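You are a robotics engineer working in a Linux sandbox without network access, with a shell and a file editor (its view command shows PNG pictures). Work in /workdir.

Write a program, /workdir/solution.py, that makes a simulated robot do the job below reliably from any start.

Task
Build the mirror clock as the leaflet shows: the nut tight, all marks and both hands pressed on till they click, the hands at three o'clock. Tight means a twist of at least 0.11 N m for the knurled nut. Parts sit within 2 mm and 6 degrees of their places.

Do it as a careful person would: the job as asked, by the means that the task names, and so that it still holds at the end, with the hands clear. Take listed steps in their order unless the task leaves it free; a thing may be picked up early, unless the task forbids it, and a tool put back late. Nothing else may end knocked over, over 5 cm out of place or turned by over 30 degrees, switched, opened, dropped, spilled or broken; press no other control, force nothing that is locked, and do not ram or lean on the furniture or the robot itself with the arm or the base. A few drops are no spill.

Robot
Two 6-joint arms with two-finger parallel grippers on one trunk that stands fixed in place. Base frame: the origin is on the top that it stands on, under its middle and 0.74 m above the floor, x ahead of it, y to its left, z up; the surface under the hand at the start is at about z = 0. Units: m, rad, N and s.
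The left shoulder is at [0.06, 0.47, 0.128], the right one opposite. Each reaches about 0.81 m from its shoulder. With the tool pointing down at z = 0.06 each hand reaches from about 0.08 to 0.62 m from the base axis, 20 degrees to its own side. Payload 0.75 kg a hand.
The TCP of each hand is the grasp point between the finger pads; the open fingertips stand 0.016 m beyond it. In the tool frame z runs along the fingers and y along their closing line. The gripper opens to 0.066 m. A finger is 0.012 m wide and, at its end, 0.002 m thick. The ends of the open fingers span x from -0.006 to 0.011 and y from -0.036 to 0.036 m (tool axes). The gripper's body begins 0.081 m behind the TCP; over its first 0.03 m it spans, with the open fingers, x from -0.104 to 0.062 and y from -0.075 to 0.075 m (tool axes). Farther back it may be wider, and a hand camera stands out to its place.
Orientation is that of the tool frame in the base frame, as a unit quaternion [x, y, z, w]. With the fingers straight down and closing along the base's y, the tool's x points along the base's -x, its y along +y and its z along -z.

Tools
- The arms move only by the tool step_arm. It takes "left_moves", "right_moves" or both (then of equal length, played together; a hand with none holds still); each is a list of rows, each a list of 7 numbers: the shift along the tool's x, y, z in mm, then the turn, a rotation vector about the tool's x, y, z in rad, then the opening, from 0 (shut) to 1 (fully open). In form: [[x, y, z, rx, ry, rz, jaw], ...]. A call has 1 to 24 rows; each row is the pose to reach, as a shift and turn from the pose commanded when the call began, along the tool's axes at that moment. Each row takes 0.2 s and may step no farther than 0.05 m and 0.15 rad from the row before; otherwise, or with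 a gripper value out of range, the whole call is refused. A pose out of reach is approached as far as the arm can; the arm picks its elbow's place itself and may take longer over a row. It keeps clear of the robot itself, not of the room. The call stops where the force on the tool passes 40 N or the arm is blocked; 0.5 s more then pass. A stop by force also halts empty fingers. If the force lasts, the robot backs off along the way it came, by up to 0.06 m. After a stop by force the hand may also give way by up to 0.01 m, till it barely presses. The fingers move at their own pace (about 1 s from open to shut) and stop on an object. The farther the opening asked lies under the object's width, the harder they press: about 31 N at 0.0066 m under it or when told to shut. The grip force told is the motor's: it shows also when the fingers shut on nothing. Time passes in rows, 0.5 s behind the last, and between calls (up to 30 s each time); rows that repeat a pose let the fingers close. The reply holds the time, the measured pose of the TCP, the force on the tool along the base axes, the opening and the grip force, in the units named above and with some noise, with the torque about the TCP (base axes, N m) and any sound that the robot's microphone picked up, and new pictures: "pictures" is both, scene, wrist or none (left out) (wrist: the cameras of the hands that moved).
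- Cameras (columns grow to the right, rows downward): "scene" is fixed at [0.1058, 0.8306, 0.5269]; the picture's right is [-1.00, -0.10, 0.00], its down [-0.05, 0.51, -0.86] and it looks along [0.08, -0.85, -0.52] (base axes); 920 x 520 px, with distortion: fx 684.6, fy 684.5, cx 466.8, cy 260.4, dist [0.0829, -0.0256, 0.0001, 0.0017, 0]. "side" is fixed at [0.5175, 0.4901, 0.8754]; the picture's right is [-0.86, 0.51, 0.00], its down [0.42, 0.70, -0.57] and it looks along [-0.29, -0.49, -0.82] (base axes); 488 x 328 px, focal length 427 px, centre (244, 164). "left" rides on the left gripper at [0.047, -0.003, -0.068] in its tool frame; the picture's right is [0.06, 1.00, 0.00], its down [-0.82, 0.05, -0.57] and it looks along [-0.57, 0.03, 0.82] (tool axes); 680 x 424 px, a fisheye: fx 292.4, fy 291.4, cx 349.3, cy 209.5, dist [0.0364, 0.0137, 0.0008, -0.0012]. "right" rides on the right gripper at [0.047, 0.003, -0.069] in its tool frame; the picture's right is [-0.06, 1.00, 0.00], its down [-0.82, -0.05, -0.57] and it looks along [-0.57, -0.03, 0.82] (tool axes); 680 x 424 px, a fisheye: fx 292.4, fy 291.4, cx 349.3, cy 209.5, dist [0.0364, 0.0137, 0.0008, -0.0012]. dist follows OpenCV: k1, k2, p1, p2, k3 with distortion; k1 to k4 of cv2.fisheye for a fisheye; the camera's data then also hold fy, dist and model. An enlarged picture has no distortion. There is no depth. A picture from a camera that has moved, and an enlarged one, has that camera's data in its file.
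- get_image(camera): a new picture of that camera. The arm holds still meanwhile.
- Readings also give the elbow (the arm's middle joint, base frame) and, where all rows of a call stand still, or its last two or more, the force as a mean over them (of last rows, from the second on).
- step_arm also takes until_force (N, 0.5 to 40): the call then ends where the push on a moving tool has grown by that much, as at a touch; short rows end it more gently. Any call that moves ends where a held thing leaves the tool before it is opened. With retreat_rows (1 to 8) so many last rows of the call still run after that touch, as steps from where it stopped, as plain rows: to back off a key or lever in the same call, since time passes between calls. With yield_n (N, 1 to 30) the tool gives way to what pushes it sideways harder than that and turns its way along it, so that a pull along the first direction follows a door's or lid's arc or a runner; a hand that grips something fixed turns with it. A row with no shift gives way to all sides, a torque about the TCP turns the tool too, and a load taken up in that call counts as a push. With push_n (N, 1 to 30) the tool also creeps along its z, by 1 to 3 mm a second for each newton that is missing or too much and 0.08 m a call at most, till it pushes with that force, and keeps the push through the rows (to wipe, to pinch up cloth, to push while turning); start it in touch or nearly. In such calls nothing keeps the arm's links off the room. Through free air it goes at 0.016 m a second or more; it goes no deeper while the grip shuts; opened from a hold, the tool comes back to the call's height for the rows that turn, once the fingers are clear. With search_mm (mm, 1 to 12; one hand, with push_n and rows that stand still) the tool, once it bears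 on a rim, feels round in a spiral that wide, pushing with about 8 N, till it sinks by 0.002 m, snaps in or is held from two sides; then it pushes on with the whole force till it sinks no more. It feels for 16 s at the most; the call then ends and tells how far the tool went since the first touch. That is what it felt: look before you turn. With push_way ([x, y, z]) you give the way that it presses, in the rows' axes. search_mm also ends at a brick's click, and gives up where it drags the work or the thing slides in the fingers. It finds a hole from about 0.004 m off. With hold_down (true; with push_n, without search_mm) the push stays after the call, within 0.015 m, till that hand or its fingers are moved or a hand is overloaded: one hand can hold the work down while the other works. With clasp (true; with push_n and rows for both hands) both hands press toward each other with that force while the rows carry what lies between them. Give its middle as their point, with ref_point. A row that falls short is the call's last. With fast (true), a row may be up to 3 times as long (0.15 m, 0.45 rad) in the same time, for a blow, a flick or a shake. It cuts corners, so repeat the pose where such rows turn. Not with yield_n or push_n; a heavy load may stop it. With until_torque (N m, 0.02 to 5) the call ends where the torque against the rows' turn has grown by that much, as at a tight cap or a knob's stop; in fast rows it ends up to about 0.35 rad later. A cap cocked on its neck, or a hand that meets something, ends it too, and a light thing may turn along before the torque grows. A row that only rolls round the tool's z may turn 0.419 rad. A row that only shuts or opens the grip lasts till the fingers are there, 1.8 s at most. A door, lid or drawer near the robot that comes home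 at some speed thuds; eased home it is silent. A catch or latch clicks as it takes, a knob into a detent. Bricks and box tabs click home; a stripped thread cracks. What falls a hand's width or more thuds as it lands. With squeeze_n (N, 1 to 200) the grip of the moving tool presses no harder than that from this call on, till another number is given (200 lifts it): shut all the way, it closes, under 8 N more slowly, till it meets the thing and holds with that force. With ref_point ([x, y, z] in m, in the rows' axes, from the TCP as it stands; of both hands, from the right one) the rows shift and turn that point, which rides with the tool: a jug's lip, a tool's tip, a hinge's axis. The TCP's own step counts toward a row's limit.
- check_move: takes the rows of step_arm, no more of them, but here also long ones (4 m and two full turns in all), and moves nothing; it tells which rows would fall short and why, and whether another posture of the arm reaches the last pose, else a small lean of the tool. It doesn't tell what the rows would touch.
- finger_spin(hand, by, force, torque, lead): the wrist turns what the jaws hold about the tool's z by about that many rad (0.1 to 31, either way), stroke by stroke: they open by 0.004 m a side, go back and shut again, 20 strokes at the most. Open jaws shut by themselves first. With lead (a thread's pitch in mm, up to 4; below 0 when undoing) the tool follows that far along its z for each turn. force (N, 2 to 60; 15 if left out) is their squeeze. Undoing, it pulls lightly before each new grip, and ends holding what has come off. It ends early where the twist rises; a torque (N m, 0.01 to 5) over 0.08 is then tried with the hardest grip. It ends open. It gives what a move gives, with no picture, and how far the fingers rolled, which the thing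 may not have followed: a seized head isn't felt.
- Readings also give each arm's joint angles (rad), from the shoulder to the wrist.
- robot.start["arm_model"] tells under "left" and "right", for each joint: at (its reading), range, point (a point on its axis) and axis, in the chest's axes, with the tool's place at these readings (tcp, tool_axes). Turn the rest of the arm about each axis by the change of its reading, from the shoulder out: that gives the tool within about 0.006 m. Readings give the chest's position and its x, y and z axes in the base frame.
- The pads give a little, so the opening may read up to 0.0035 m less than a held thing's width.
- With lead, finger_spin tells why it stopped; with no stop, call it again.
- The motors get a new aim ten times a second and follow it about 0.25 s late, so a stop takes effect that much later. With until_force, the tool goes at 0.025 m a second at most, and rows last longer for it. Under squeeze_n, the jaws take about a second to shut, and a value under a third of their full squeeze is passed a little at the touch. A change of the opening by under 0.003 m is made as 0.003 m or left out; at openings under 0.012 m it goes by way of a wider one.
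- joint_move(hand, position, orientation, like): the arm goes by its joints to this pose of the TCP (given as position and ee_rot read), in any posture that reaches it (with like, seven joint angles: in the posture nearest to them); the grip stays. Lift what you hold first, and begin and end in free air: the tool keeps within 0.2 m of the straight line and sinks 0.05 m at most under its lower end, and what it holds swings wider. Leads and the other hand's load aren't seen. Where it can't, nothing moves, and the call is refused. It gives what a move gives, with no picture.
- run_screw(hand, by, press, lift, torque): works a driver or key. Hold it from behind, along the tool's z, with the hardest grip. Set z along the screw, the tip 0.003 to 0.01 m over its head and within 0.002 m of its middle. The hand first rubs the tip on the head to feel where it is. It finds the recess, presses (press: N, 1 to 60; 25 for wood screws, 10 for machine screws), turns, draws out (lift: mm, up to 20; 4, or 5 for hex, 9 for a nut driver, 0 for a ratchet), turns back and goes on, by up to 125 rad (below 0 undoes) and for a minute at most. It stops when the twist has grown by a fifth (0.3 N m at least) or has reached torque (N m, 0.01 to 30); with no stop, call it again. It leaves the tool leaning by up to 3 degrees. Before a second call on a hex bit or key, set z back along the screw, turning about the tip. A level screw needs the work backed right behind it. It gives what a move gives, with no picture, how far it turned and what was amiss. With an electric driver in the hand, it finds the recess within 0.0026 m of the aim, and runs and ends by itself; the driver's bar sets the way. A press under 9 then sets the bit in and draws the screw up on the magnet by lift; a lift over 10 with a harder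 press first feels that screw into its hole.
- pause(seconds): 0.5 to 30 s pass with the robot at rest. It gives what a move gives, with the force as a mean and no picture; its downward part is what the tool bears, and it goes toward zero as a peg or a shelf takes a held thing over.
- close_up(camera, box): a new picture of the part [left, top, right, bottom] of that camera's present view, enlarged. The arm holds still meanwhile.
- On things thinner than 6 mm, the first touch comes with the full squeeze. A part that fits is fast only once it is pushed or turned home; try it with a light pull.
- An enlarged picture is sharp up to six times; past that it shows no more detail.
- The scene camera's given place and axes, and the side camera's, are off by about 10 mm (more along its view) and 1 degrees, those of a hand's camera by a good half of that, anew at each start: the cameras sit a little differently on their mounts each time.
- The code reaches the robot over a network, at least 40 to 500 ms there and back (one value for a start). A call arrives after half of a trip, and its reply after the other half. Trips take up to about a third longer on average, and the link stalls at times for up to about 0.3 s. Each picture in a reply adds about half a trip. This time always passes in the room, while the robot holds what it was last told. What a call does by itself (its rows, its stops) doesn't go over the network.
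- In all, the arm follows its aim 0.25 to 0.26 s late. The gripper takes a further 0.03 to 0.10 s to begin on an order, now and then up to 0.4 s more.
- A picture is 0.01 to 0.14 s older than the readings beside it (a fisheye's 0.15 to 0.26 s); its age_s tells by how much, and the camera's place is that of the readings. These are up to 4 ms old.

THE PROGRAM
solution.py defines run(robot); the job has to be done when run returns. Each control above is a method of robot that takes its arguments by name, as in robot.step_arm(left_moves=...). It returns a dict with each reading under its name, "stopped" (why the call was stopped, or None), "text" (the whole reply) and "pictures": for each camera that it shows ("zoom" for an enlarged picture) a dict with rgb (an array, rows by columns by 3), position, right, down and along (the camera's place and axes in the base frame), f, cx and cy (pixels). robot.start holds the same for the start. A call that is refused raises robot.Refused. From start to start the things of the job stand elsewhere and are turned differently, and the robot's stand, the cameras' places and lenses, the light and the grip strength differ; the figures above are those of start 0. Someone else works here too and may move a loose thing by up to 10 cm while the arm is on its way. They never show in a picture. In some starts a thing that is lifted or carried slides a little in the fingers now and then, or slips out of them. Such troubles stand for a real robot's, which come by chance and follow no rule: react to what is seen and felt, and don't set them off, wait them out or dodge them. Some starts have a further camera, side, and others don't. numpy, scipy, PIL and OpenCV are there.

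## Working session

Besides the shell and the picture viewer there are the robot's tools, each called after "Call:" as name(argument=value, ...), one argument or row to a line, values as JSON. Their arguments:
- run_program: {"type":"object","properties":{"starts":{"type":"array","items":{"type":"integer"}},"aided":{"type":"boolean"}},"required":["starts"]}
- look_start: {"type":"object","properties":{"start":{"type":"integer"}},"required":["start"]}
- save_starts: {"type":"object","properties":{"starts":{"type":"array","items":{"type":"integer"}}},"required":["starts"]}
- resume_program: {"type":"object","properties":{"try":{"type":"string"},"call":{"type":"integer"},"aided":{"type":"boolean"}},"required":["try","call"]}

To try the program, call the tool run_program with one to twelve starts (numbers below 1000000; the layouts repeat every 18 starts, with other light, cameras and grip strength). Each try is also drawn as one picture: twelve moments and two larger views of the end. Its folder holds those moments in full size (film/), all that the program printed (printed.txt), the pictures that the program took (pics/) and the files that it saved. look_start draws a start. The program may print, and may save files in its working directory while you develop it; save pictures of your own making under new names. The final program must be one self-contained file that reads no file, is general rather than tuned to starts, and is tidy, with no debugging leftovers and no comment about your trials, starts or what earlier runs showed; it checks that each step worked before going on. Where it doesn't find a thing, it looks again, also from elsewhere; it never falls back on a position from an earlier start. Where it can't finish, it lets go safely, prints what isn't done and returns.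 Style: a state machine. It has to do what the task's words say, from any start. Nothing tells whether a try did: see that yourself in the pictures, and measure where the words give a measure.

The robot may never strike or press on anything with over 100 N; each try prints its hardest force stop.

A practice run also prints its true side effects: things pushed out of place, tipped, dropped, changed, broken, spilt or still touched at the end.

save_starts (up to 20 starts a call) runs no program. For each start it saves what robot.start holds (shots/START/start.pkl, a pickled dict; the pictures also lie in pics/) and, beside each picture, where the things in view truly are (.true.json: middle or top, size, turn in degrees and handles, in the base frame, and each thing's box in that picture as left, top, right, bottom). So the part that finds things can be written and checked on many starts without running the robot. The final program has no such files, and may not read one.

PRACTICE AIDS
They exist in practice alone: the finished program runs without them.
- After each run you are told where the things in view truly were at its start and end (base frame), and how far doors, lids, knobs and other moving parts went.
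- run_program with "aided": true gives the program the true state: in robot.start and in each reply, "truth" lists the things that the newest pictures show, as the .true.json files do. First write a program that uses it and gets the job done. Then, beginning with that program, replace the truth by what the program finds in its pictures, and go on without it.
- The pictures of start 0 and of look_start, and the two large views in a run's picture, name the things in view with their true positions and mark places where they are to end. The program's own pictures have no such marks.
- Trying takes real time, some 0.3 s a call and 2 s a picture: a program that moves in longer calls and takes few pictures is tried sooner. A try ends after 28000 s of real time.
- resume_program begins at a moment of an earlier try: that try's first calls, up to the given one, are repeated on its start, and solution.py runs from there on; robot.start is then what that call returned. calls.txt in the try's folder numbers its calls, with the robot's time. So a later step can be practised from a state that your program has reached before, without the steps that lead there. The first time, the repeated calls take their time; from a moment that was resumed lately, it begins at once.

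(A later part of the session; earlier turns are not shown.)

```bash
cd /workdir && cat src/a_geometry.py src/b_dial.py
```

```text
import numpy as np
import cv2
from scipy.ndimage import gaussian_filter
from scipy.spatial.transform import Rotation

# ---------------------------------------------------------------- geometry

UP = np.array([0.0, 0.0, 1.0])
DOWN = np.diag([-1.0, 1.0, -1.0])
SMALL = np.repeat([0.001, 0.01], 3)  # a twist's natural units


def rot(vector):
    return cv2.Rodrigues(np.asarray(vector, float).reshape(3, 1))[0]


def rotvec(matrix):
    return Rotation.from_matrix(matrix).as_rotvec()


def rot_x(a):
    return rot([a, 0, 0])


def rot_y(a):
    return rot([0, a, 0])


def rot_z(a):
    return rot([0, 0, a])


def norm(v):
    return float(np.linalg.norm(v))


def unit(v):
    v = np.asarray(v, float)
    return v / np.maximum(np.linalg.norm(v, axis=-1, keepdims=True), 1e-12)


def wrap(angle, period=2 * np.pi):
    return (angle + period / 2) % period - period / 2


def pose(R=np.eye(3), p=(0, 0, 0)):
    T = np.eye(4)
    T[:3, :3], T[:3, 3] = R, p
    return T


def inv(T):
    return pose(T[:3, :3].T, -T[:3, :3].T @ T[:3, 3])


def apply(T, points):
    return np.asarray(points, float) @ T[:3, :3].T + T[:3, 3]


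def twist(x):
    """The pose made of a shift x[:3] and a rotation vector x[3:]."""
    return pose(rot(x[3:6]), x[:3])


def untwist(T):
    return np.r_[T[:3, 3], rotvec(T[:3, :3])]


def turn_between(a, b):
    """The least rotation that takes direction a to direction b."""
    a, b = unit(a), unit(b)
    axis = np.cross(a, b)
    if norm(axis) < 1e-9:
        return np.eye(3) if a @ b > 0 else rot(np.pi * unit(np.cross(a, [0.6, 0.8, 0.01])))
    return rot(unit(axis) * np.arctan2(norm(axis), a @ b))


def tilt_of(T):
    return float(np.arccos(np.clip(T[2, 2], -1, 1)))


def yaw_of(T):
    R = turn_between(T[:3, 2], UP) @ T[:3, :3]
    return float(np.arctan2(R[1, 0], R[0, 0]))


def ring(radius, z, count, phase=0.0):
    a = phase + np.arange(count) * 2 * np.pi / count
    return np.c_[radius * np.cos(a), radius * np.sin(a), np.full(count, z)]


def fit(misses, leash, x, rounds=4):
    """Robust least squares. Misses count less as they grow past 1; the leash counts in full.

    Both are functions of x, whose entries should be of the order of 1. Gives x, the misses and x's covariance.
    """
    x = np.array(x, float)
    steps = 1e-4 * np.eye(len(x))
    for _ in range(rounds):
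        r, s = misses(x), leash(x)
        J = np.array([misses(x + d) - r for d in steps]).T / 1e-4
        K = np.array([leash(x + d) - s for d in steps]).T / 1e-4
        step = np.zeros(len(x))
        for k in range(4):
            left = r + J @ step
            width = max(1.0, 1.5 * float(np.median(np.abs(left)))) if len(r) else 1.0
            w = 1 / (width ** 2 + left ** 2)
            H = J.T @ (w[:, None] * J) + K.T @ K + 1e-9 * np.eye(len(x))
            step = -np.linalg.solve(H, J.T @ (w * r) + K.T @ s)
        x += step
        if np.abs(step).max() < 2e-3:
            break
    return x, misses(x), np.linalg.inv(H)


def sample(image, pixels):
    """The image's values between pixels."""
    u = np.clip(pixels[..., 0], 0, image.shape[1] - 1.001)
    v = np.clip(pixels[..., 1], 0, image.shape[0] - 1.001)
    x, y = u.astype(int), v.astype(int)
    a, b = u - x, v - y
    if image.ndim == 3:
        a, b = a[..., None], b[..., None]
    return ((image[y, x] * (1 - a) + image[y, x + 1] * a) * (1 - b)
            + (image[y + 1, x] * (1 - a) + image[y + 1, x + 1] * a) * b)


class Picture:
    """A picture with its lens. `read` is the camera's pose as the robot reads it."""

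    def __init__(self, data):
        self.rgb = np.ascontiguousarray(data['rgb'])
        self.height, self.width = self.rgb.shape[:2]
        self.f = np.array([data['f'], data.get('fy', data['f'])], float)
        self.c = np.array([data['cx'], data['cy']], float)
        self.fisheye = data.get('model') == 'fisheye'
        self.dist = np.asarray(data.get('dist', np.zeros(5)), float)
        u, _, vt = np.linalg.svd(np.c_[data['right'], data['down'], data['along']])
        self.read = pose(u @ vt, data['position'])

    def project(self, points):
        """Pixels of points given in the camera's frame."""
        p = np.asarray(points, float)
        k = self.dist
        if self.fisheye:
            r = np.maximum(np.hypot(p[..., 0], p[..., 1]), 1e-12)
            t = np.minimum(np.arctan2(r, p[..., 2]), 1.7)
            s = t * t
            xy = p[..., :2] * (t * (1 + s * (k[0] + s * (k[1] + s * (k[2] + s * k[3])))) / r)[..., None]
        else:
            xy = p[..., :2] / np.maximum(p[..., 2:], 1e-4)
            if k.any():
                x, y = xy[..., 0], xy[..., 1]
                s = np.minimum(x * x + y * y, 1.5)
                g = 1 + s * (k[0] + s * (k[1] + s * k[4]))
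                xy = np.stack([x * g + 2 * k[2] * x * y + k[3] * (s + 2 * x * x),
                               y * g + 2 * k[3] * x * y + k[2] * (s + 2 * y * y)], -1)
        return xy * self.f + self.c

    def rays(self, pixels):
        """Unit rays, in the camera's frame, through pixels."""
        xy = (np.asarray(pixels, float).reshape(-1, 2) - self.c) / self.f
        k = self.dist
        if self.fisheye:
            d = np.maximum(np.hypot(xy[:, 0], xy[:, 1]), 1e-12)
            t = d.copy()
            for _ in range(8):
                s = t * t
                t = d / (1 + s * (k[0] + s * (k[1] + s * (k[2] + s * k[3]))))
            return np.c_[xy * (np.sin(t) / d)[:, None], np.cos(t)]
        if k.any():
            xy = cv2.undistortPoints(xy[:, None], np.eye(3), k)[:, 0]
        return unit(np.c_[xy, np.ones(len(xy))])

    def inside(self, pixels, margin=0.0):
        u, v = pixels[..., 0], pixels[..., 1]
        ok = (u >= margin) & (v >= margin) & (u <= self.width - 1 - margin) & (v <= self.height - 1 - margin)
        if self.fisheye:
            ok &= np.hypot(u - self.c[0], v - self.c[1]) < 1.16 * self.f[0] - margin
        return ok

    def on_plane(self, camera, pixels, z):
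        """Where the rays through pixels meet the level z, for a camera at that pose."""
        d = self.rays(pixels) @ camera[:3, :3].T
        return camera[:3, 3] + d * ((z - camera[2, 3]) / np.minimum(d[:, 2], -1e-3))[:, None]


# ---------------------------------------------------------------- the dial
# Dial frame: origin in the middle of its face, x toward 12 o'clock, z up.

DIAL_RADIUS = 0.120
DIAL_Z = 0.036
SOCKET_RING = 0.097
DOTS = np.r_[ring(0.0362, 0, 36), ring(0.1142, 0, 90, np.radians(2))]
LEAVES = ([(np.radians(15 + 30 * k), 0.0846, 0.1106, 0.0038) for k in range(12)]
          + [(np.radians(30 * k), 0.0443, 0.0784, 0.0060) for k in range(12) if k % 3])
LOTUS_AT = 0.049
FACE_STEP = 0.0004
FACE_SIZE = 681


def socket_pose(hour):
    return pose(rot_z(-hour * np.pi / 6)) @ pose(p=[SOCKET_RING, 0, 0])


def face_pixels(points):
    return np.asarray(points)[..., :2] / FACE_STEP + (FACE_SIZE - 1) / 2


def face_points(pixels):
    xy = (np.asarray(pixels, float) - (FACE_SIZE - 1) / 2) * FACE_STEP
    return np.concatenate([xy, np.zeros(xy.shape[:-1] + (1,))], -1)


def draw_leaves():
    """Small pictures of the printed leaves, each with its middle on the face."""
    patches = []
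    for angle, inner, outer, width in LEAVES:
        t = np.linspace(0, 1, 17)
        half = width * np.interp(t, [0, 0.04, 0.4, 0.5, 0.6, 0.96, 1], [0, 0.2, 0.95, 1, 0.95, 0.2, 0])
        along = inner + t * (outer - inner)
        outline = np.r_[np.c_[along, half, 0 * t], np.c_[along, -half, 0 * t][::-1]] @ rot_z(angle).T
        pixels = face_pixels(outline)
        low, high = np.floor(pixels.min(0)).astype(int) - 5, np.ceil(pixels.max(0)).astype(int) + 6
        patch = np.zeros((high - low)[::-1], np.uint8)
        cv2.fillPoly(patch, [np.round((pixels - low) * 16).astype(np.int32)], 255, cv2.LINE_AA, 4)
        patches.append((cv2.GaussianBlur(patch.astype(np.float32), (0, 0), 1.5), low))
    return patches


LEAF_PATCHES = draw_leaves()
FACE_GRID = face_points(np.stack(np.meshgrid(np.arange(0, FACE_SIZE, 8), np.arange(0, FACE_SIZE, 8)), -1))


def blueness(rgb):
    c = rgb.astype(np.float32)
    return (c[..., 2] - c[..., 0]) / (c[..., 2] + c[..., 0] + 12)


def flatten_face(picture, dial):
    """The face as seen from straight above, for a dial at that pose in the camera's frame."""
    coarse = picture.project(apply(dial, FACE_GRID)).astype(np.float32)
    steps = np.arange(FACE_SIZE, dtype=np.float32) / 8
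    maps = cv2.remap(coarse, *np.meshgrid(steps, steps), cv2.INTER_LINEAR, borderMode=cv2.BORDER_REPLICATE)
    return cv2.remap(picture.rgb, maps, None, cv2.INTER_LINEAR), maps


def best_match(image, patch, corner, reach):
    """Where the patch fits best, as a shift from `corner`, and how well."""
    low = np.maximum(np.asarray(corner) - reach, 0)
    high = np.minimum(np.asarray(corner) + patch.shape[::-1] + reach, FACE_SIZE)
    score = cv2.matchTemplate(image[low[1]:high[1], low[0]:high[0]], patch, cv2.TM_CCOEFF_NORMED)
    y, x = np.unravel_index(np.argmax(score), score.shape)
    if not (0 < x < score.shape[1] - 1 and 0 < y < score.shape[0] - 1):
        return np.zeros(2), 0.0
    fine = [0.5 * (a - c) / min(a - 2 * score[y, x] + c, -1e-6)
            for a, c in ((score[y, x - 1], score[y, x + 1]), (score[y - 1, x], score[y + 1, x]))]
    return low + [x, y] + np.array(fine) - corner, float(score[y, x])


def match_leaves(picture, dial, reach):
    face, _ = flatten_face(picture, dial)
    blue = np.log(face[..., 2].astype(np.float32) + 12)
    tint = cv2.blur(blueness(face), (9, 9))
    model, seen = [], []
    for patch, corner in LEAF_PATCHES:
        shift, score = best_match(blue, patch, corner, int(reach / FACE_STEP))
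        middle = corner + (np.array(patch.shape[::-1]) - 1) / 2
        x, y = np.round(middle + shift).astype(int)
        if score > 0.62 and tint[y, x] > 0.03:
            model.append(middle)
            seen.append(middle + shift)
    if not model:
        return np.zeros((0, 3)), np.zeros((0, 2))
    return face_points(model), picture.project(apply(dial, face_points(seen)))


def match_dots(picture, dial, reach):
    face, maps = flatten_face(picture, dial)
    red = cv2.GaussianBlur(face[..., 0].astype(np.float32), (0, 0), 0.7)
    tint = blueness(face)
    x, y = np.meshgrid(np.arange(-5, 6), np.arange(-5, 6))
    patch = np.exp(-(x * x + y * y) / (2 * 2.5 ** 2)).astype(np.float32)
    rim = np.hypot(x, y) > 4.5
    here = picture.project(apply(dial, DOTS))
    size = [np.linalg.norm(picture.project(apply(dial, DOTS + d)) - here, axis=1)
            for d in (0.001 * unit(DOTS), 0.001 * unit(np.cross(DOTS, UP)))]
    model, seen = [], []
    for k in np.nonzero(picture.inside(here, 4) & (np.minimum(*size) > 0.75))[0]:
        corner = np.round(face_pixels(DOTS[k])).astype(int) - 5
        shift, score = best_match(red, patch, corner, int(reach / FACE_STEP) + 1)
        u, v = np.round(corner + shift).astype(int)
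        if score > 0.72 and np.median(tint[v:v + 11, u:u + 11][rim]) > 0.04:
            model.append(DOTS[k])
            seen.append(sample(maps, (corner + 5 + shift)[None])[0])
    return np.array(model).reshape(-1, 3), np.array(seen).reshape(-1, 2)


def solve_pose(picture, start, prior, model, seen, noise):
    """The pose that puts the model's points on the pixels seen, held lightly to `prior`."""
    x, miss, spread = fit(lambda x: (picture.project(apply(start @ twist(x * SMALL), model)) - seen).ravel() / noise,
                          lambda x: untwist(inv(prior) @ start @ twist(x * SMALL)) / np.repeat([0.02, 0.1], 3),
                          np.zeros(6))
    return start @ twist(x * SMALL), noise * np.linalg.norm(miss.reshape(-1, 2), axis=1), spread * np.outer(SMALL, SMALL)


def fit_dial(picture, guess):
    """The dial's pose in the camera's frame and its covariance, or None."""
    scale = picture.f[0] / 300
    for reaches in ((0.004,), (0.014, 0.005)):
        dial = guess
        for reach in reaches:
            model, seen = match_leaves(picture, dial, reach)
            if len(model) >= 2:
                dial = solve_pose(picture, dial, guess, model, seen, 1.0 * scale)[0]
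        leaves = model, seen
        for reach in (0.0028, 0.0016, 0.001):
            model, seen = match_dots(picture, dial, reach)
            if len(model) < 10:
                break
            dial, miss, spread = solve_pose(picture, dial, guess, model, seen, 0.25 * np.sqrt(scale))
        else:
            good = miss < 0.5 * np.sqrt(scale)
            off = np.linalg.norm(picture.project(apply(dial, leaves[0])) - leaves[1], axis=1)
            if good.sum() >= 12 and good.mean() > 0.75 and (off < 2.5 * scale).sum() >= 2:
                return dial, spread, int(good.sum()), float(np.median(miss))
    return None


def dial_stencil(step, scale, yaw):
    """Plus where the dial's face is blue, minus in its sockets and round it."""
    x, y = np.meshgrid(*[np.arange(-55, 56) * step / scale] * 2)
    radius, angle = np.hypot(x, y), wrap(np.arctan2(y, x) - yaw, np.pi / 6)
    socket = np.hypot(radius * np.cos(angle) - SOCKET_RING, radius * np.sin(angle)) < 0.0115
    return np.select([socket, radius < DIAL_RADIUS, radius < DIAL_RADIUS + 0.02], [-3.0, 1.0, -1.0]).astype(np.float32)


def spot_dial(picture, camera):
    """A rough pose of the dial in the base frame, from its blue face, its sockets and its pink flower; or None."""
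    step = 0.003
    xs, ys = np.arange(-0.05, 0.65, step), np.arange(-0.45, 0.45, step)
    grid = np.stack(np.broadcast_arrays(xs[None, :], ys[:, None], DIAL_Z), -1)
    pixels = picture.project(apply(inv(camera), grid))
    top = cv2.remap(picture.rgb, pixels.astype(np.float32), None, cv2.INTER_LINEAR)
    known = picture.inside(pixels, 2) & (top.max(-1) > 20)
    blue = (blueness(top) > 0.15) & known
    vote = blue.astype(np.float32) - 0.7 * (known & ~blue & (top[..., 0] > 1.15 * top[..., 2]))
    best = 0.2, None
    for scale in (0.88, 0.94, 1.0, 1.06, 1.12):
        for yaw in np.radians(np.arange(-15, 15, 3)):
            stencil = dial_stencil(step, scale, yaw)
            score = cv2.filter2D(vote, -1, stencil / (stencil > 0).sum(), borderType=cv2.BORDER_CONSTANT)
            if score.max() > best[0]:
                best = score.max(), (grid[np.unravel_index(np.argmax(score), score.shape)], scale, yaw)
    if best[1] is None:
        return None
    middle, scale, yaw = best[1]
    middle = camera[:3, 3] + (middle - camera[:3, 3]) / scale
    flower = np.concatenate([ring(r, 0, 8) for r in (0.002, 0.005, 0.008)]) + [LOTUS_AT, 0, 0]
    dials = [pose(rot_z(yaw + k * np.pi / 6), middle) for k in range(12)]
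    pixels = picture.project(np.array([apply(inv(camera) @ dial, flower) for dial in dials]))
    c = sample(picture.rgb.astype(np.float32), pixels)
    pink = np.minimum(c[..., 0] - c[..., 1], 2 * (c[..., 2] - c[..., 1]) + 10) / (c[..., 0] + 20)
    pink = (np.maximum(pink - 0.08, 0) * picture.inside(pixels)).mean(1)
    return dials[pink.argmax()] if pink.max() > max(0.012, 2 * np.sort(pink)[-2]) else None
```

```bash
cd /workdir && cat src/c_chain.py src/d_calibration.py src/e_arm.py
```

```text
# ---------------------------------------------------------------- arm kinematics
# Hand frame: origin midway between the fingertips, z up along the fingers, y along their closing line,
# x away from the camera. Fingers that point straight down have no tilt in it.

JOINTS = [0, 1, 3, 4, 5, 6]
HAND = pose(DOWN, [0.003, 0, 0.016])


class Chain:
    """The six turning joints of one arm, from the robot's own model."""

    def __init__(self, start, side):
        model = start['arm_model'][side]
        chest = pose(np.array(start['chest axes']).T, start['chest position'])
        self.at = np.array(model['at'])[JOINTS]
        self.range = np.array(model['range'])[JOINTS]
        self.points = apply(chest, np.array(model['point'])[JOINTS])
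        self.axes = unit(np.array(model['axis'])[JOINTS] @ chest[:3, :3].T)
        u, _, vt = np.linalg.svd(np.array(model['tool_axes']).T)
        self.hand = chest @ pose(u @ vt, model['tcp']) @ HAND
        self.shoulder = self.points[1]
        self.screws = np.zeros((6, 4, 4))
        self.screws[:, :3, :3] = np.cross(np.eye(3), self.axes[:, None])
        self.screws[:, :3, 3] = np.cross(self.points, self.axes)

    def links(self, q):
        """How each link has moved from the model's posture; q may hold many postures."""
        angle = (np.asarray(q) - self.at)[..., None, None]
        moves = np.eye(4) + np.sin(angle) * self.screws + (1 - np.cos(angle)) * (self.screws @ self.screws)
        for k in range(1, 6):
            moves[..., k, :, :] = moves[..., k - 1, :, :] @ moves[..., k, :, :]
        return moves

    def forward(self, q):
        return self.links(q)[..., 5, :, :] @ self.hand

    def jacobian(self, q):
        moves = self.links(q)
        hand = moves[5] @ self.hand
        axes = np.einsum('kij,kj->ki', moves[:, :3, :3], self.axes)
        points = np.einsum('kij,kj->ki', moves[:, :3, :3], self.points) + moves[:, :3, 3]
        return hand, np.r_[np.cross(axes, hand[:3, 3] - points).T, axes.T]

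    def bearing(self, point):
        return float(np.arctan2(point[1] - self.shoulder[1], point[0] - self.shoulder[0]))

    def span(self, point):
        return norm((np.asarray(point) - self.shoulder)[:2])

    def heading(self, hand):
        """The hand's yaw as counted from the direction in which the arm points."""
        return wrap(yaw_of(hand) - self.bearing(hand[:3, 3]))

    def solve(self, goal, q=None):
        """Joint angles that put the hand at the goal, or None."""
        if q is None:
            q = self.at.copy()
            q[0] += self.axes[0, 2] * wrap(self.bearing(goal[:3, 3]) - self.bearing(self.hand[:3, 3]))
            q[5] += self.axes[5, 2] * (self.heading(goal) - self.heading(self.hand))
        q = np.array(q, float)
        for _ in range(60):
            hand, J = self.jacobian(q)
            miss = np.r_[goal[:3, 3] - hand[:3, 3], rotvec(goal[:3, :3] @ hand[:3, :3].T)]
            if np.abs(miss).max() < 1e-6:
                return q
            step = np.linalg.solve(J.T @ J + 1e-6 * np.eye(6), J.T @ miss)
            q += step * min(1.0, 0.4 / np.abs(step).max())
        return None

    def between(self, a, b, share):
        """The pose that far along an arc round the shoulder from pose a to pose b."""
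        def parts(T):
            p = T[:3, 3]
            lean = rot_z(-yaw_of(T)) @ rotvec(turn_between(UP, T[:3, 2]))
            return np.r_[self.bearing(p), self.span(p), p[2], self.heading(T), lean]
        first, last = parts(a), parts(b)
        last[0] = first[0] + wrap(last[0] - first[0])
        bearing, span, z, heading, *lean = first + share * (last - first)
        return pose(rot_z(bearing + heading) @ rot(lean),
                    [self.shoulder[0] + span * np.cos(bearing), self.shoulder[1] + span * np.sin(bearing), z])


# ---------------------------------------------------------------- calibration

def finger_edges(width):
    """Points on the fingers' outlines in the hand frame, the outline's direction there, and a way into the finger."""
    points, along, inward = [], [], []
    for side in (-1, 1):
        y = side * (width / 2 + 0.0005)
        for first, last, count, into in (
                ([-0.0046, y, 0], [0.0042, y, 0], 6, [0, side, 0]),
                ([0.0057, y, 0.003], [0.0103, y, 0.030], 12, [0, side, 0]),
                ([-0.0065, y + side * 0.0015, 0.004], [-0.0105, y + side * 0.0081, 0.022], 12, [1, 0, 0])):
            points.append(np.linspace(first, last, count))
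            along.append(np.tile(unit(np.subtract(last, first)), (count, 1)))
            inward.append(np.tile(into, (count, 1)))
    return np.concatenate(points), np.concatenate(along), np.concatenate(inward)


def outline_pixels(picture, frame, points, along, inward):
    """Pixels of outline points and the outward normals there, for a frame given in the camera's."""
    pixels = picture.project(apply(frame, points))
    normals = unit(picture.project(apply(frame, points + 1e-4 * along)) - pixels)[:, ::-1] * [1, -1]
    into = picture.project(apply(frame, points + 1e-3 * inward)) - pixels
    return pixels, -normals * np.sign((normals * into).sum(1))[:, None]


def fit_mount(picture, nominal, width):
    """The camera's true pose in the hand frame, from the dark fingers in its picture, and its covariance; or None."""
    light = cv2.GaussianBlur(np.log(picture.rgb.max(2).astype(np.float32) + 10), (0, 0), 0.8)
    points, along, inward = finger_edges(width)
    _, normals = outline_pixels(picture, inv(nominal), points, along, inward)
    steps = np.arange(-0.018, 0.0181, 0.001)
    shifts = np.stack(np.meshgrid(steps, steps[6:-6], steps[::2]), -1).reshape(-1, 3)
    pixels = picture.project(apply(inv(nominal), points - shifts[:, None]))
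    contrast = np.clip(sample(light, pixels + 3 * normals) - sample(light, pixels - 3 * normals), -1, 0.7).mean(1)
    x = np.r_[nominal[:3, :3].T @ shifts[contrast.argmax()], 0, 0, 0] / SMALL
    across = np.arange(-6, 6.01, 0.25)
    for _ in range(5):
        pixels, normals = outline_pixels(picture, inv(nominal @ twist(x * SMALL)), points, along, inward)
        profile = np.exp(0.7 * sample(light, pixels[:, None] + across[:, None] * normals[:, None]))
        seen = pixels + across[np.gradient(profile, axis=1).argmax(1), None] * normals
        clear = profile[:, -1] > 1.35 * profile[:, 0]

        def misses(x):
            return ((picture.project(apply(inv(nominal @ twist(x * SMALL)), points)) - seen) * normals).sum(1)[clear] / 0.4
        x, miss, spread = fit(misses, lambda x: x / np.repeat([6, 0.7], 3), x, 2)
    if (np.abs(miss) < 2).sum() < 32:
        return None
    return nominal @ twist(x * SMALL), (2 * spread + np.diag(np.repeat([0.3, 0.1], 3) ** 2)) * np.outer(SMALL, SMALL)


class Calibration:
    """Finds the dial's place, the joints' zero errors and the cameras' mounts from all views of the dial."""

    ERRORS = np.r_[[0.02] * 3, [0.05] * 3, 0.015]  # usual size of the zero errors and of the shoulder's sag per metre
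    KEEP = 40

    def __init__(self, arms):
        self.arms = arms
        self.views = {arm: [] for arm in arms}
        self.x = np.zeros(4 + 13 * len(arms))
        self.rough = self.dial = None

    def begin(self, rough):
        self.rough = self.dial = rough

    def unpack(self, x):
        dial = self.rough @ pose(rot_z(0.01 * x[3]), 0.001 * x[:3])
        own = x[4:].reshape(-1, 13)
        return dial, [(y[:7] * self.ERRORS, arm.seen_mount @ twist(y[7:] * SMALL)) for arm, y in zip(self.arms, own)]

    def misses(self, x):
        dial, own = self.unpack(x)
        result = []
        for arm, (errors, mount) in zip(self.arms, own):
            if self.views[arm]:
                q, read, seen, weight = map(np.array, zip(*self.views[arm]))
                camera = arm.correction(q, errors) @ read @ inv(arm.nominal_mount()) @ mount
                off = inv(dial) @ camera @ seen
                result.append(np.einsum('kij,kj->ki', weight, np.c_[off[:, :3, 3], rotvec(off[:, :3, :3])]).ravel())
        return np.concatenate(result)

    def leash(self, x):
        result = [x[:4] / [100, 100, 0.5, 30]]
        for arm, y in zip(self.arms, x[4:].reshape(-1, 13)):
            result += [y[:7], np.linalg.solve(np.linalg.cholesky(arm.mount_spread), y[7:] * SMALL)]
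        return np.concatenate(result)

    def add(self, arm, picture, seen, spread):
        """Takes in a view of the dial: its pose in the camera's frame, with its covariance."""
        lever = np.eye(6)
        lever[:3, 3:] = np.cross(np.eye(3), inv(seen)[:3, 3])
        spread = 2 * spread + lever @ np.diag(np.repeat([0.0004, 0.0015], 3) ** 2) @ lever.T
        views = self.views[arm]
        views.append((arm.q, picture.read, seen, np.linalg.inv(np.linalg.cholesky(spread))))
        if len(views) > self.KEEP:
            del views[self.KEEP // 4]
        self.x = fit(self.misses, self.leash, self.x, 6)[0]
        self.dial, own = self.unpack(self.x)
        for arm, (errors, mount) in zip(self.arms, own):
            arm.errors, arm.mount = errors, mount


# ---------------------------------------------------------------- moving an arm

FULL_OPENING = 0.066
ROW_SHIFT, ROW_TURN = 0.045, 0.14
STIFFNESS = np.array([100, 265, 227, 20, 37, 20])  # of the joints, N m per rad


class Trouble(Exception):
    """A step did not work."""


class Arm:
    """One arm. Poses are true poses of the hand frame, except `read` and `command`, which are in the robot's terms."""

    def __init__(self, robot, side):
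        self.robot, self.side = robot, side
        self.sign = 1 if side == 'left' else -1
        self.chain = Chain(robot.start, side)
        self.errors = np.zeros(7)
        self.mounts_read = []
        self.take(robot.start)
        self.command, self.opening = self.read, self.width
        self.mount = self.seen_mount = self.nominal_mount()
        self.mount_spread = np.diag(np.repeat([0.006, 0.007], 3) ** 2)
        self.learnt = np.zeros((3, 6))

    def take(self, reply):
        def value(name):
            return np.array(reply[f'{self.side}_{name}'], float)
        self.read = pose(Rotation.from_quat(value('ee_rot')).as_matrix(), value('position')) @ HAND
        self.q = value('joint angles')[JOINTS]
        self.force, self.width = value('ft_force'), float(value('width'))
        self.stopped, self.text = reply.get('stopped'), reply.get('text', '')
        self.picture = None
        if self.side in (reply.get('pictures') or {}):
            self.picture = Picture(reply['pictures'][self.side])
            if len(self.mounts_read) < 12:
                self.mounts_read.append(untwist(inv(self.read) @ self.picture.read))

    def nominal_mount(self):
        return twist(np.mean(self.mounts_read, 0))

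    def joint_errors(self, q, errors):
        span = np.linalg.norm(self.chain.forward(q)[..., :2, 3] - self.chain.shoulder[:2], axis=-1)
        return errors[:6] + errors[6] * (span - 0.4)[..., None] * np.eye(6)[1]

    def correction(self, q, errors):
        """The move that takes a pose as read, in posture q, to the true pose."""
        return self.chain.forward(q + self.joint_errors(q, errors)) @ np.linalg.inv(self.chain.forward(q))

    @property
    def hand(self):
        return self.correction(self.q, self.errors) @ self.read

    def camera(self, picture):
        """The true pose of the camera for a picture just taken."""
        return self.correction(self.q, self.errors) @ picture.read @ inv(self.nominal_mount()) @ self.mount

    def posture(self, goal):
        """The joint readings at which the hand truly is at the goal, or None where it cannot be."""
        q = self.chain.solve(goal)
        if q is None:
            return None
        q = q - self.joint_errors(q, self.errors)
        return q if (q > self.chain.range[:, 0] + 0.05).all() and (q < self.chain.range[:, 1] - 0.05).all() else None

    def rows(self, commands, openings):
        before = inv(self.command @ inv(HAND))
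        return [[*map(float, untwist(before @ T @ inv(HAND)) * [1000, 1000, 1000, 1, 1, 1]), float(opening / FULL_OPENING)]
                for T, opening in zip(commands, openings)]

    def play(self, commands, opening=None, look=False, **options):
        """Sends poses, given in the robot's terms, as rows."""
        self.opening = self.opening if opening is None else opening
        for first in range(0, len(commands), 24):
            part = commands[first:first + 24]
            options[self.side + '_moves'] = self.rows(part, [self.opening] * len(part))
            if look and first + 24 >= len(commands):
                options['pictures'] = 'wrist'
            self.take(self.robot.step_arm(**options))
            self.command = part[-1]
            if self.stopped:
                break

    def way(self, first, last, shift=ROW_SHIFT):
        """Poses one row apart that lead from one command to another."""
        count = 1
        while True:
            poses = [first] + [self.chain.between(first, last, (k + 1) / count) for k in range(count)]
            steps = np.array([untwist(HAND @ inv(a) @ b @ inv(HAND)) for a, b in zip(poses, poses[1:])])
            need = max(np.linalg.norm(steps[:, :3], axis=1).max() / shift, np.linalg.norm(steps[:, 3:], axis=1).max() / ROW_TURN)
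            if need <= 1:
                return poses[1:]
            count = max(count + 1, int(count * need))

    def lag(self, q, way):
        """How far the joints end from their command in posture q, after a slow move in the given directions."""
        span = self.chain.span(self.chain.forward(q)[:3, 3])
        sag = np.array([0, 0.040 * span, 0.008, 0, 0.001, 0])
        friction = np.array([0.0042, 0.025 * span, 0.008, 0.002, 0.003, 0.0055])
        learnt = np.where(way > 0, self.learnt[0], np.where(way < 0, self.learnt[1], self.learnt[:2].mean(0)))
        return sag - way * friction + learnt

    def go(self, goal, opening=None, look=False, via=(), shift=ROW_SHIFT, **options):
        """Moves by way of the given poses to the goal, to within a few millimetres."""
        commands, before = [self.command], self.q
        for T in [*via, goal]:
            q = self.posture(T)
            if q is None:
                raise Trouble('a pose is out of reach')
            way = np.clip((q - before) / 0.03, -1, 1)
            commands += self.way(commands[-1], self.chain.forward(q - self.lag(q, 0.7 * way)), shift)
            before = q
        self.play(commands[1:] + commands[-1:] * look, opening, look, **options)

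    def step_joints(self, change, look=False, rows=2, **options):
        """A small move of the joints, with their friction allowed for."""
        way = np.sign(change) * (np.abs(change) > 0.0004)
        before, now = self.q, self.chain.solve(self.command, self.q)
        expected = self.lag(before + change, way)
        aim = before + change - expected
        aim = np.where(way * (aim - now) < np.abs(change) * np.abs(way), now + change, aim)
        aim = np.where((way == 0) & (np.arange(6) > 2), now, aim)
        poses = list(self.chain.forward(np.linspace(now, aim, rows + 1)[1:]))
        self.play(poses + poses[-1:] * look, look=look, **options)
        moved = way * (self.q - before) > 0.002
        for k, direction in enumerate((1, -1)):
            self.learnt[k] += 0.4 * (moved & (way == direction)) * np.clip(self.q - aim - expected, -0.006, 0.006)

    def miss(self, goal, hand=None):
        hand = self.hand if hand is None else hand
        return np.r_[goal[:3, 3] - hand[:3, 3], rotvec(goal[:3, :3] @ hand[:3, :3].T)]

    def correct(self, miss, coarse, look=False, **options):
        """One correction. Unless it is coarse, the shoulder and waist stand still and the wrist leans a little."""
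        J = self.chain.jacobian(self.q)[1]
        change = np.zeros(6)
        if coarse:
            change = np.linalg.solve(J, miss)
        else:
            free = [2, 3, 4, 5] if abs(miss[2]) > 0.001 else [3, 4, 5]
            weights = np.array([1, 1, 1, 0.003, 0.003, 0.1])
            change[free] = np.linalg.lstsq(weights[:, None] * J[:, free], weights * miss, rcond=None)[0]
        self.step_joints(change, look, rows=max(2, int(norm(miss[:3]) / 0.008) + 1), **options)

    def settle(self, goal, across=0.0008, up=0.0012):
        for attempt in range(5):
            miss = self.miss(goal)
            if norm(miss[:2]) < across and abs(miss[2]) < up and norm(miss[3:]) < 0.03:
                return
            self.correct(miss, norm(miss[:2]) > 0.004 or norm(miss[3:5]) > 0.025)

    def bear(self, goal, force, rows=3, **options):
        """Keeps the hand over the goal, at the height it has, and bears down with about that force."""
        q = self.posture(pose(goal[:3, :3], [*goal[:2, 3], self.hand[2, 3]]))
        give = -force * self.chain.jacobian(q)[1][2] / STIFFNESS
        aim = q + give - self.lag(q, np.sign(give) * (np.abs(give) > 0.001))
        now = self.chain.solve(self.command, self.q)
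        self.play(list(self.chain.forward(np.linspace(now, aim, rows + 1)[1:])), **options)
```

```bash
cd /workdir && cat src/f_parts.py
```

```text
# ---------------------------------------------------------------- the parts and how they look
# Part frame: origin in the middle of the underside (of a hand's hub), z up, x along a hand's blade or to a lobe.

MAT_Z = 0.008


def turned(*levels, count=32, phase=0.0):
    """The corners of a solid of revolution, given as (radius, height) levels."""
    return np.concatenate([ring(radius, z, count, phase) for radius, z in levels])


def plate(half_outline, thickness):
    return np.array([(x, side * y, z) for x, y in half_outline for side in (-1, 1) for z in (0, thickness)])


def postures(tilts, ways, turns):
    """Orientations to try: each tilt toward each of several ways, with each turn about the part's own axis."""
    return np.array([rot_z(way) @ rot_y(np.radians(tilt)) @ rot_z(turn - way)
                     for tilt in tilts
                     for way in (np.arange(ways) * 2 * np.pi / ways if tilt % 180 else [0])
                     for turn in (np.add(turns, way) if tilt == 90 else turns)])


class Kind:
    """A kind of part: convex solids, rings of another colour and rims of holes on its top, sizes in millimetres."""

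    def __init__(self, name, colour, solids, inlays, rims, grip, symmetry, orientations):
        self.name, self.colour, self.orientations = name, colour, orientations
        self.solids, self.inlays, self.rims = ([0.001 * np.asarray(x) for x in group] for group in (solids, inlays, rims))
        self.corners = np.concatenate(self.solids)
        self.height = self.corners[:, 2].max()
        self.middle = np.array([0, 0, self.height / 2])
        self.grip = 0.001 * grip  # width between the fingers
        self.symmetry = symmetry  # the turn that leaves it the same, or 0 if it is round


def round_mark(colour):
    return Kind(colour + ' mark', colour, [turned((11, 0), (11, 15), (10, 16))], [ring(4.4, 16, 32)], [],
                22, 0, postures((0, 20, 40, 90, 180), 18, [0]))


def clock_hand(name, colour, hub, stem, leaf, rims):
    return Kind(name, colour, [turned(*hub), plate(stem, 1.5), plate(leaf, 1.5)], [], rims,
                17, 2 * np.pi, postures([0], 1, np.radians(np.arange(0, 360, 3))))


YELLOW, GREEN = round_mark('yellow'), round_mark('green')
RED = Kind('red mark', 'red', [turned((14.1, 0), (14.1, 15), (12.7, 16), count=4, phase=np.pi / 4)],
           [ring(5.6, 16, 4, np.pi / 4)], [], 20, np.pi / 2,
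           postures((0, 20, 40, 90, 180), 18, np.radians(np.arange(0, 90, 10))))
ROSETTE = Kind('rosette', 'orange', [turned((22.7, 0), (22.7, 9))]
               + [turned((6.5, 0), (6.5, 9), (5.6, 10), count=16) + lobe for lobe in ring(21, 0, 10)],
               [ring(2.5, 10, 12) + dot for dot in ring(22.5, 0, 10)], [], 50, np.pi / 5,
               postures((0, 15), 8, np.radians(np.arange(0, 36, 4))))
NUT = Kind('nut', 'yellow', [turned((11.6, 0), (12.4, 0.8), (12.4, 8.2), (11.6, 9))], [], [ring(5.2, 9, 32)],
           25, 0, postures((0, 20, 40, 90), 12, [0]))
HOUR_HAND = clock_hand('hour hand', 'white', [(8.5, 0), (8.5, 9.5), (8, 10)], [(6, 3), (34, 1.8)],
                       [(33, 1.8), (39, 6), (44, 7), (49, 5.2), (56, 0.5)], [ring(2.7, 10, 24)])
MINUTE_HAND = clock_hand('minute hand', 'yellow', [(8.5, 0), (8.5, 10.5), (7.5, 11.2), (5, 12.3), (1.5, 13)],
                         [(6, 3), (56, 1.8)], [(55.5, 1.8), (62, 4.3), (68, 5), (73, 3.6), (79.5, 0.4)], [])
KINDS = [RED, YELLOW, GREEN, ROSETTE, NUT, HOUR_HAND, MINUTE_HAND]


def tones(rgb, blur):
    """Per pixel: red over green, green over blue and brightness, as logarithms."""
    c = np.log(cv2.GaussianBlur(rgb.astype(np.float32), (0, 0), blur) + 8)
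    return np.dstack([c[..., 0] - c[..., 1], c[..., 1] - c[..., 2], c[..., 1]])


def colour_masks(picture):
    """For each colour of part, the pixels that have it."""
    red, yellow, light = np.moveaxis(tones(picture.rgb, 0.6 if picture.fisheye else 1.5), -1, 0)
    wood = (red > -0.05) & (red < 0.42) & (yellow > 0.08) & (yellow < 0.62) & (light > 4)
    red_0, yellow_0, light_0 = ([np.median(x[wood]) for x in (red, yellow, light)] if wood.mean() > 0.05 else (0.2, 0.3, 4.9))
    warm = red - red_0
    return {'red': (warm > 0.42) & (yellow < 0.42 * red) & (light > 2.7),
            'orange': (warm > 0.25) & (yellow > 0.35 * red) & (yellow < 1.7 * red),
            'green': (warm < -0.3) & (yellow > 0.02) & (light > 3.2),
            'yellow': (yellow > yellow_0 + 0.27) & (yellow > 1.5 * red) & (red > -0.12) & (light > 3.3),
            'white': (yellow + red < 0.45 * (yellow_0 + red_0) - 0.02) & (yellow + red > -0.22) & (light > light_0 - 0.15)}


class Blob:
    """A patch of one colour, measured on the level `z` of the base frame."""

    def __init__(self, colour, contour, picture, camera, z):
        self.colour, self.contour, self.z = colour, contour, z
        flat = picture.on_plane(camera, contour, z)[:, :2].astype(np.float32)
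        (x, y), sides, _ = cv2.minAreaRect(flat)
        self.place = np.array([x, y, z])
        self.area, self.length, self.width = cv2.contourArea(flat), max(sides), min(sides)
        self.whole = bool(picture.inside(contour, 3).all())

    def kinds(self):
        """The kinds of part that it may be."""
        def fits(kind):
            if kind in (HOUR_HAND, MINUTE_HAND):
                return 0.75 < self.length / np.ptp(kind.corners[:, 0]) < 1.35 and self.width < 0.034 and self.area > 250e-6
            if kind is ROSETTE:
                return 0.04 < self.length < 0.085 and self.area > 500e-6
            return 0.017 < self.length < 0.05 and self.width > 0.011 and self.area > 150e-6
        return [kind for kind in KINDS if kind.colour == self.colour and fits(kind)]


def find_blobs(picture, camera, z):
    blobs = []
    size = 3 if picture.fisheye else 9
    for colour, mask in colour_masks(picture).items():
        mask = cv2.morphologyEx(mask.astype(np.uint8), cv2.MORPH_CLOSE, np.ones((size, size), np.uint8))
        if not picture.fisheye:
            mask = cv2.morphologyEx(mask, cv2.MORPH_OPEN, np.ones((5, 5), np.uint8))
        for contour in cv2.findContours(mask, cv2.RETR_EXTERNAL, cv2.CHAIN_APPROX_NONE)[0]:
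            if cv2.contourArea(contour) > 4 * size * size:
                blobs.append(Blob(colour, contour[:, 0].astype(float), picture, camera, z))
    return blobs


def guess_poses(kind, blob, picture, camera, count):
    """The poses, in the camera's frame, whose outline best matches a blob's; no two are alike."""
    rays = picture.rays(blob.contour)
    aim = turn_between(UP, rays.mean(0))
    rays = rays @ aim
    ways = ring(1, 0, 36)[:, :2]
    seen = (rays[:, :2] / rays[:, 2:] @ ways.T).max(0)
    distance = norm(blob.place - camera[:3, 3])
    middle = (kind.corners.min(0) + kind.corners.max(0)) / 2
    orientations = camera[:3, :3].T @ kind.orientations
    corners = (kind.corners - middle) @ np.swapaxes(aim.T @ orientations, 1, 2)
    reach = (corners[..., :2] / (distance + corners[..., 2:]) @ ways.T).max(1)
    basis = np.concatenate([reach[..., None], np.broadcast_to(ways, (len(reach), 36, 2))], -1)
    solution = np.linalg.pinv(basis) @ seen
    miss = distance * np.std(np.einsum('kij,kj->ki', basis, solution) - seen, axis=1)
    places = np.c_[solution[:, 1:], np.ones(len(miss))] @ aim.T * (distance / solution[:, :1]) - orientations @ middle
    poses = []
    for k in np.argsort(miss + 0.001 * np.abs(solution[:, 0] - 1)):
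        if all(T[:3, 2] @ orientations[k, :, 2] < 0.85 or (kind.symmetry > 4 and T[:3, 0] @ orientations[k, :, 0] < 0)
               for T in poses):
            poses.append(pose(orientations[k], places[k]))
            if len(poses) == count:
                break
    return poses


def behind_fingers(points, eye, width):
    """Which points of the hand frame the fingers hide from the eye."""
    p = points[:, None] + np.linspace(0.01, 0.5, 50)[:, None] * (eye - points)[:, None]
    x, y, z = p[..., 0], np.abs(p[..., 1]) - width / 2, p[..., 2]
    return ((z > -0.001) & (y > 0.0012) & (y < 0.003 + 0.5 * z) & (x > -0.0066 - 0.3 * z) & (x < 0.0062 + 0.2 * z)).any(1)


class Fitter:
    """Fits parts to the edges of one close picture. Poses are in the camera's frame."""

    def __init__(self, picture, mount, width):
        self.picture, self.mount, self.width = picture, mount, width
        self.tones = tones(picture.rgb, 1.0)
        bins = np.clip((self.tones - [-1.6, -1.6, 2.0]) / [0.1, 0.1, 0.25], 0, [35, 43, 15]).astype(int)
        self.bins = np.ravel_multi_index(np.moveaxis(bins, -1, 0), (36, 44, 16))

    def pixels(self, T, points):
        return self.picture.project(apply(T, points))

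    def faces_camera(self, kind, T):
        return T[:3, 2] @ unit(apply(T, 2 * kind.middle)) < -0.25

    def scale(self, kind, T):
        """Pixels per metre at the part."""
        return self.picture.f[0] / apply(T, kind.middle)[2]

    def likeness(self, kind, T):
        """How much each pixel is coloured like the part rather than like what is round it, from 0 to 1."""
        body, inlay = np.zeros((2, *self.bins.shape), np.uint8)
        for solid in kind.solids:
            cv2.fillConvexPoly(body, cv2.convexHull(np.round(self.pixels(T, solid)).astype(np.int32)), 1)
        for curve in (kind.inlays if self.faces_camera(kind, T) else []):
            cv2.fillPoly(inlay, [np.round(self.pixels(T, curve)).astype(np.int32)], 1)
        body[inlay > 0] = 0
        gap = 0.0006 * self.scale(kind, T)
        inside = cv2.distanceTransform(body, cv2.DIST_L2, 3) > gap
        outside = cv2.distanceTransform(1 - body, cv2.DIST_L2, 3)
        shares = []
        for region in (inside, (outside > gap) & (outside < 10 * gap)):
            counts = np.bincount(self.bins[region], minlength=36 * 44 * 16).reshape(36, 44, 16) / max(region.sum(), 1)
            shares.append(gaussian_filter(counts, (0.6, 0.6, 0.8)).ravel() + 1e-6)
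        return (shares[0] / (shares[0] + shares[1])).astype(np.float32)[self.bins]

    def outline(self, kind, T):
        """Visible points of the part's edges, their normals away from its colour, and whether the colour changes there."""
        curves = []
        for solid in kind.solids:
            pixels = self.pixels(T, solid).astype(np.float32)
            order = cv2.convexHull(pixels, returnPoints=False)[:, 0]
            curves.append((solid[order], pixels[order], 1))
        hulls = [pixels for _, pixels, _ in curves]
        if self.faces_camera(kind, T):
            curves += [(curve, self.pixels(T, curve), -1) for curve in kind.inlays]
            curves += [(curve, self.pixels(T, curve), 0) for curve in kind.rims]
        spacing = 0.0009 * self.scale(kind, T)
        result = []
        for points, pixels, sense in curves:
            sides = np.roll(pixels, -1, 0) - pixels
            ends = np.r_[0, np.cumsum(np.linalg.norm(sides, axis=1))]
            along = np.interp(np.arange(spacing / 2, ends[-1], spacing), ends, np.arange(len(ends)))
            k, share = along.astype(int) % len(points), along[:, None] % 1
            here = pixels[k] + share * sides[k]
            normals = unit(sides[k])[:, ::-1] * [1, -1]
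            normals *= (sense or 1) * np.sign(((here - pixels.mean(0)) * normals).sum(1))[:, None]
            free = np.array([sense < 1 or all(hull is pixels or cv2.pointPolygonTest(hull, tuple(map(float, u)), True) < -2
                                              for hull in hulls) for u in here], bool)
            spots = points[k] + share * (np.roll(points, -1, 0) - points)[k]
            result.append(np.c_[spots, normals, np.full(len(k), abs(sense))][free])
        result = np.concatenate(result)
        shown = self.picture.inside(self.pixels(T, result[:, :3]), 4)
        shown &= ~behind_fingers(apply(self.mount @ T, result[:, :3]), self.mount[:3, 3], self.width)
        return result[shown, :3], result[shown, 3:5], result[shown, 5] > 0

    def edges(self, likeness, pixels, normals, coloured, reach):
        """For each point, how far along its normal the best edge lies, and how strong that edge is."""
        steps = np.arange(-int(reach) - 3, int(reach) + 4)
        line = pixels[:, None] + steps[:, None] * normals[:, None]

        def change(values):
            return values[:, :-4] + values[:, 1:-3] - values[:, 3:-1] - values[:, 4:]
        contrast = np.linalg.norm(change(sample(self.tones, line)) * [1, 1, 0.7], axis=-1) / 2
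        contrast = contrast / (contrast + 0.2)
        fall = change(sample(likeness, line)) / 2
        strength = np.where(coloured[:, None], contrast * np.clip(0.3 + fall, 0.05, 1), 0.7 * contrast)
        k = 1 + np.argmax((strength * np.exp(-0.4 * (steps[2:-2] / reach) ** 2))[:, 1:-1], 1)
        before, best, after = (strength[np.arange(len(k)), k + d] for d in (-1, 0, 1))
        return steps[2:-2][k] + np.clip(0.5 * (before - after) / np.minimum(before + after - 2 * best, -1e-6), -1, 1), best

    def refine(self, kind, T, leash, reaches=(0.002, 0.0012, 0.0007, 0.0004)):
        """The part's pose near T, and the share of its edges that the picture bears out."""
        for reach in reaches:
            points, normals, coloured = self.outline(kind, T)
            if len(points) < 20:
                return T, 0.0
            scale, pixels = self.scale(kind, T), self.pixels(T, points)
            shift, strength = self.edges(self.likeness(kind, T), pixels, normals, coloured, max(3.0, reach * scale))
            seen, weight = pixels + shift[:, None] * normals, np.minimum(strength / 0.3, 1) / (0.25 * reach * scale)

            def moved(x):
                return T @ pose(p=kind.middle) @ twist(x * SMALL) @ pose(p=-kind.middle)
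            x = fit(lambda x: ((self.pixels(moved(x), points) - seen) * normals).sum(1) * weight,
                    lambda x: np.r_[leash(moved(x)), x / 20], np.zeros(6), 2)[0]
            T = moved(x)
        miss = ((self.pixels(T, points) - seen) * normals).sum(1) / scale
        return T, float(np.mean(np.minimum(strength / 0.25, 1) * np.exp(-0.5 * (miss / 0.00022) ** 2)))
```

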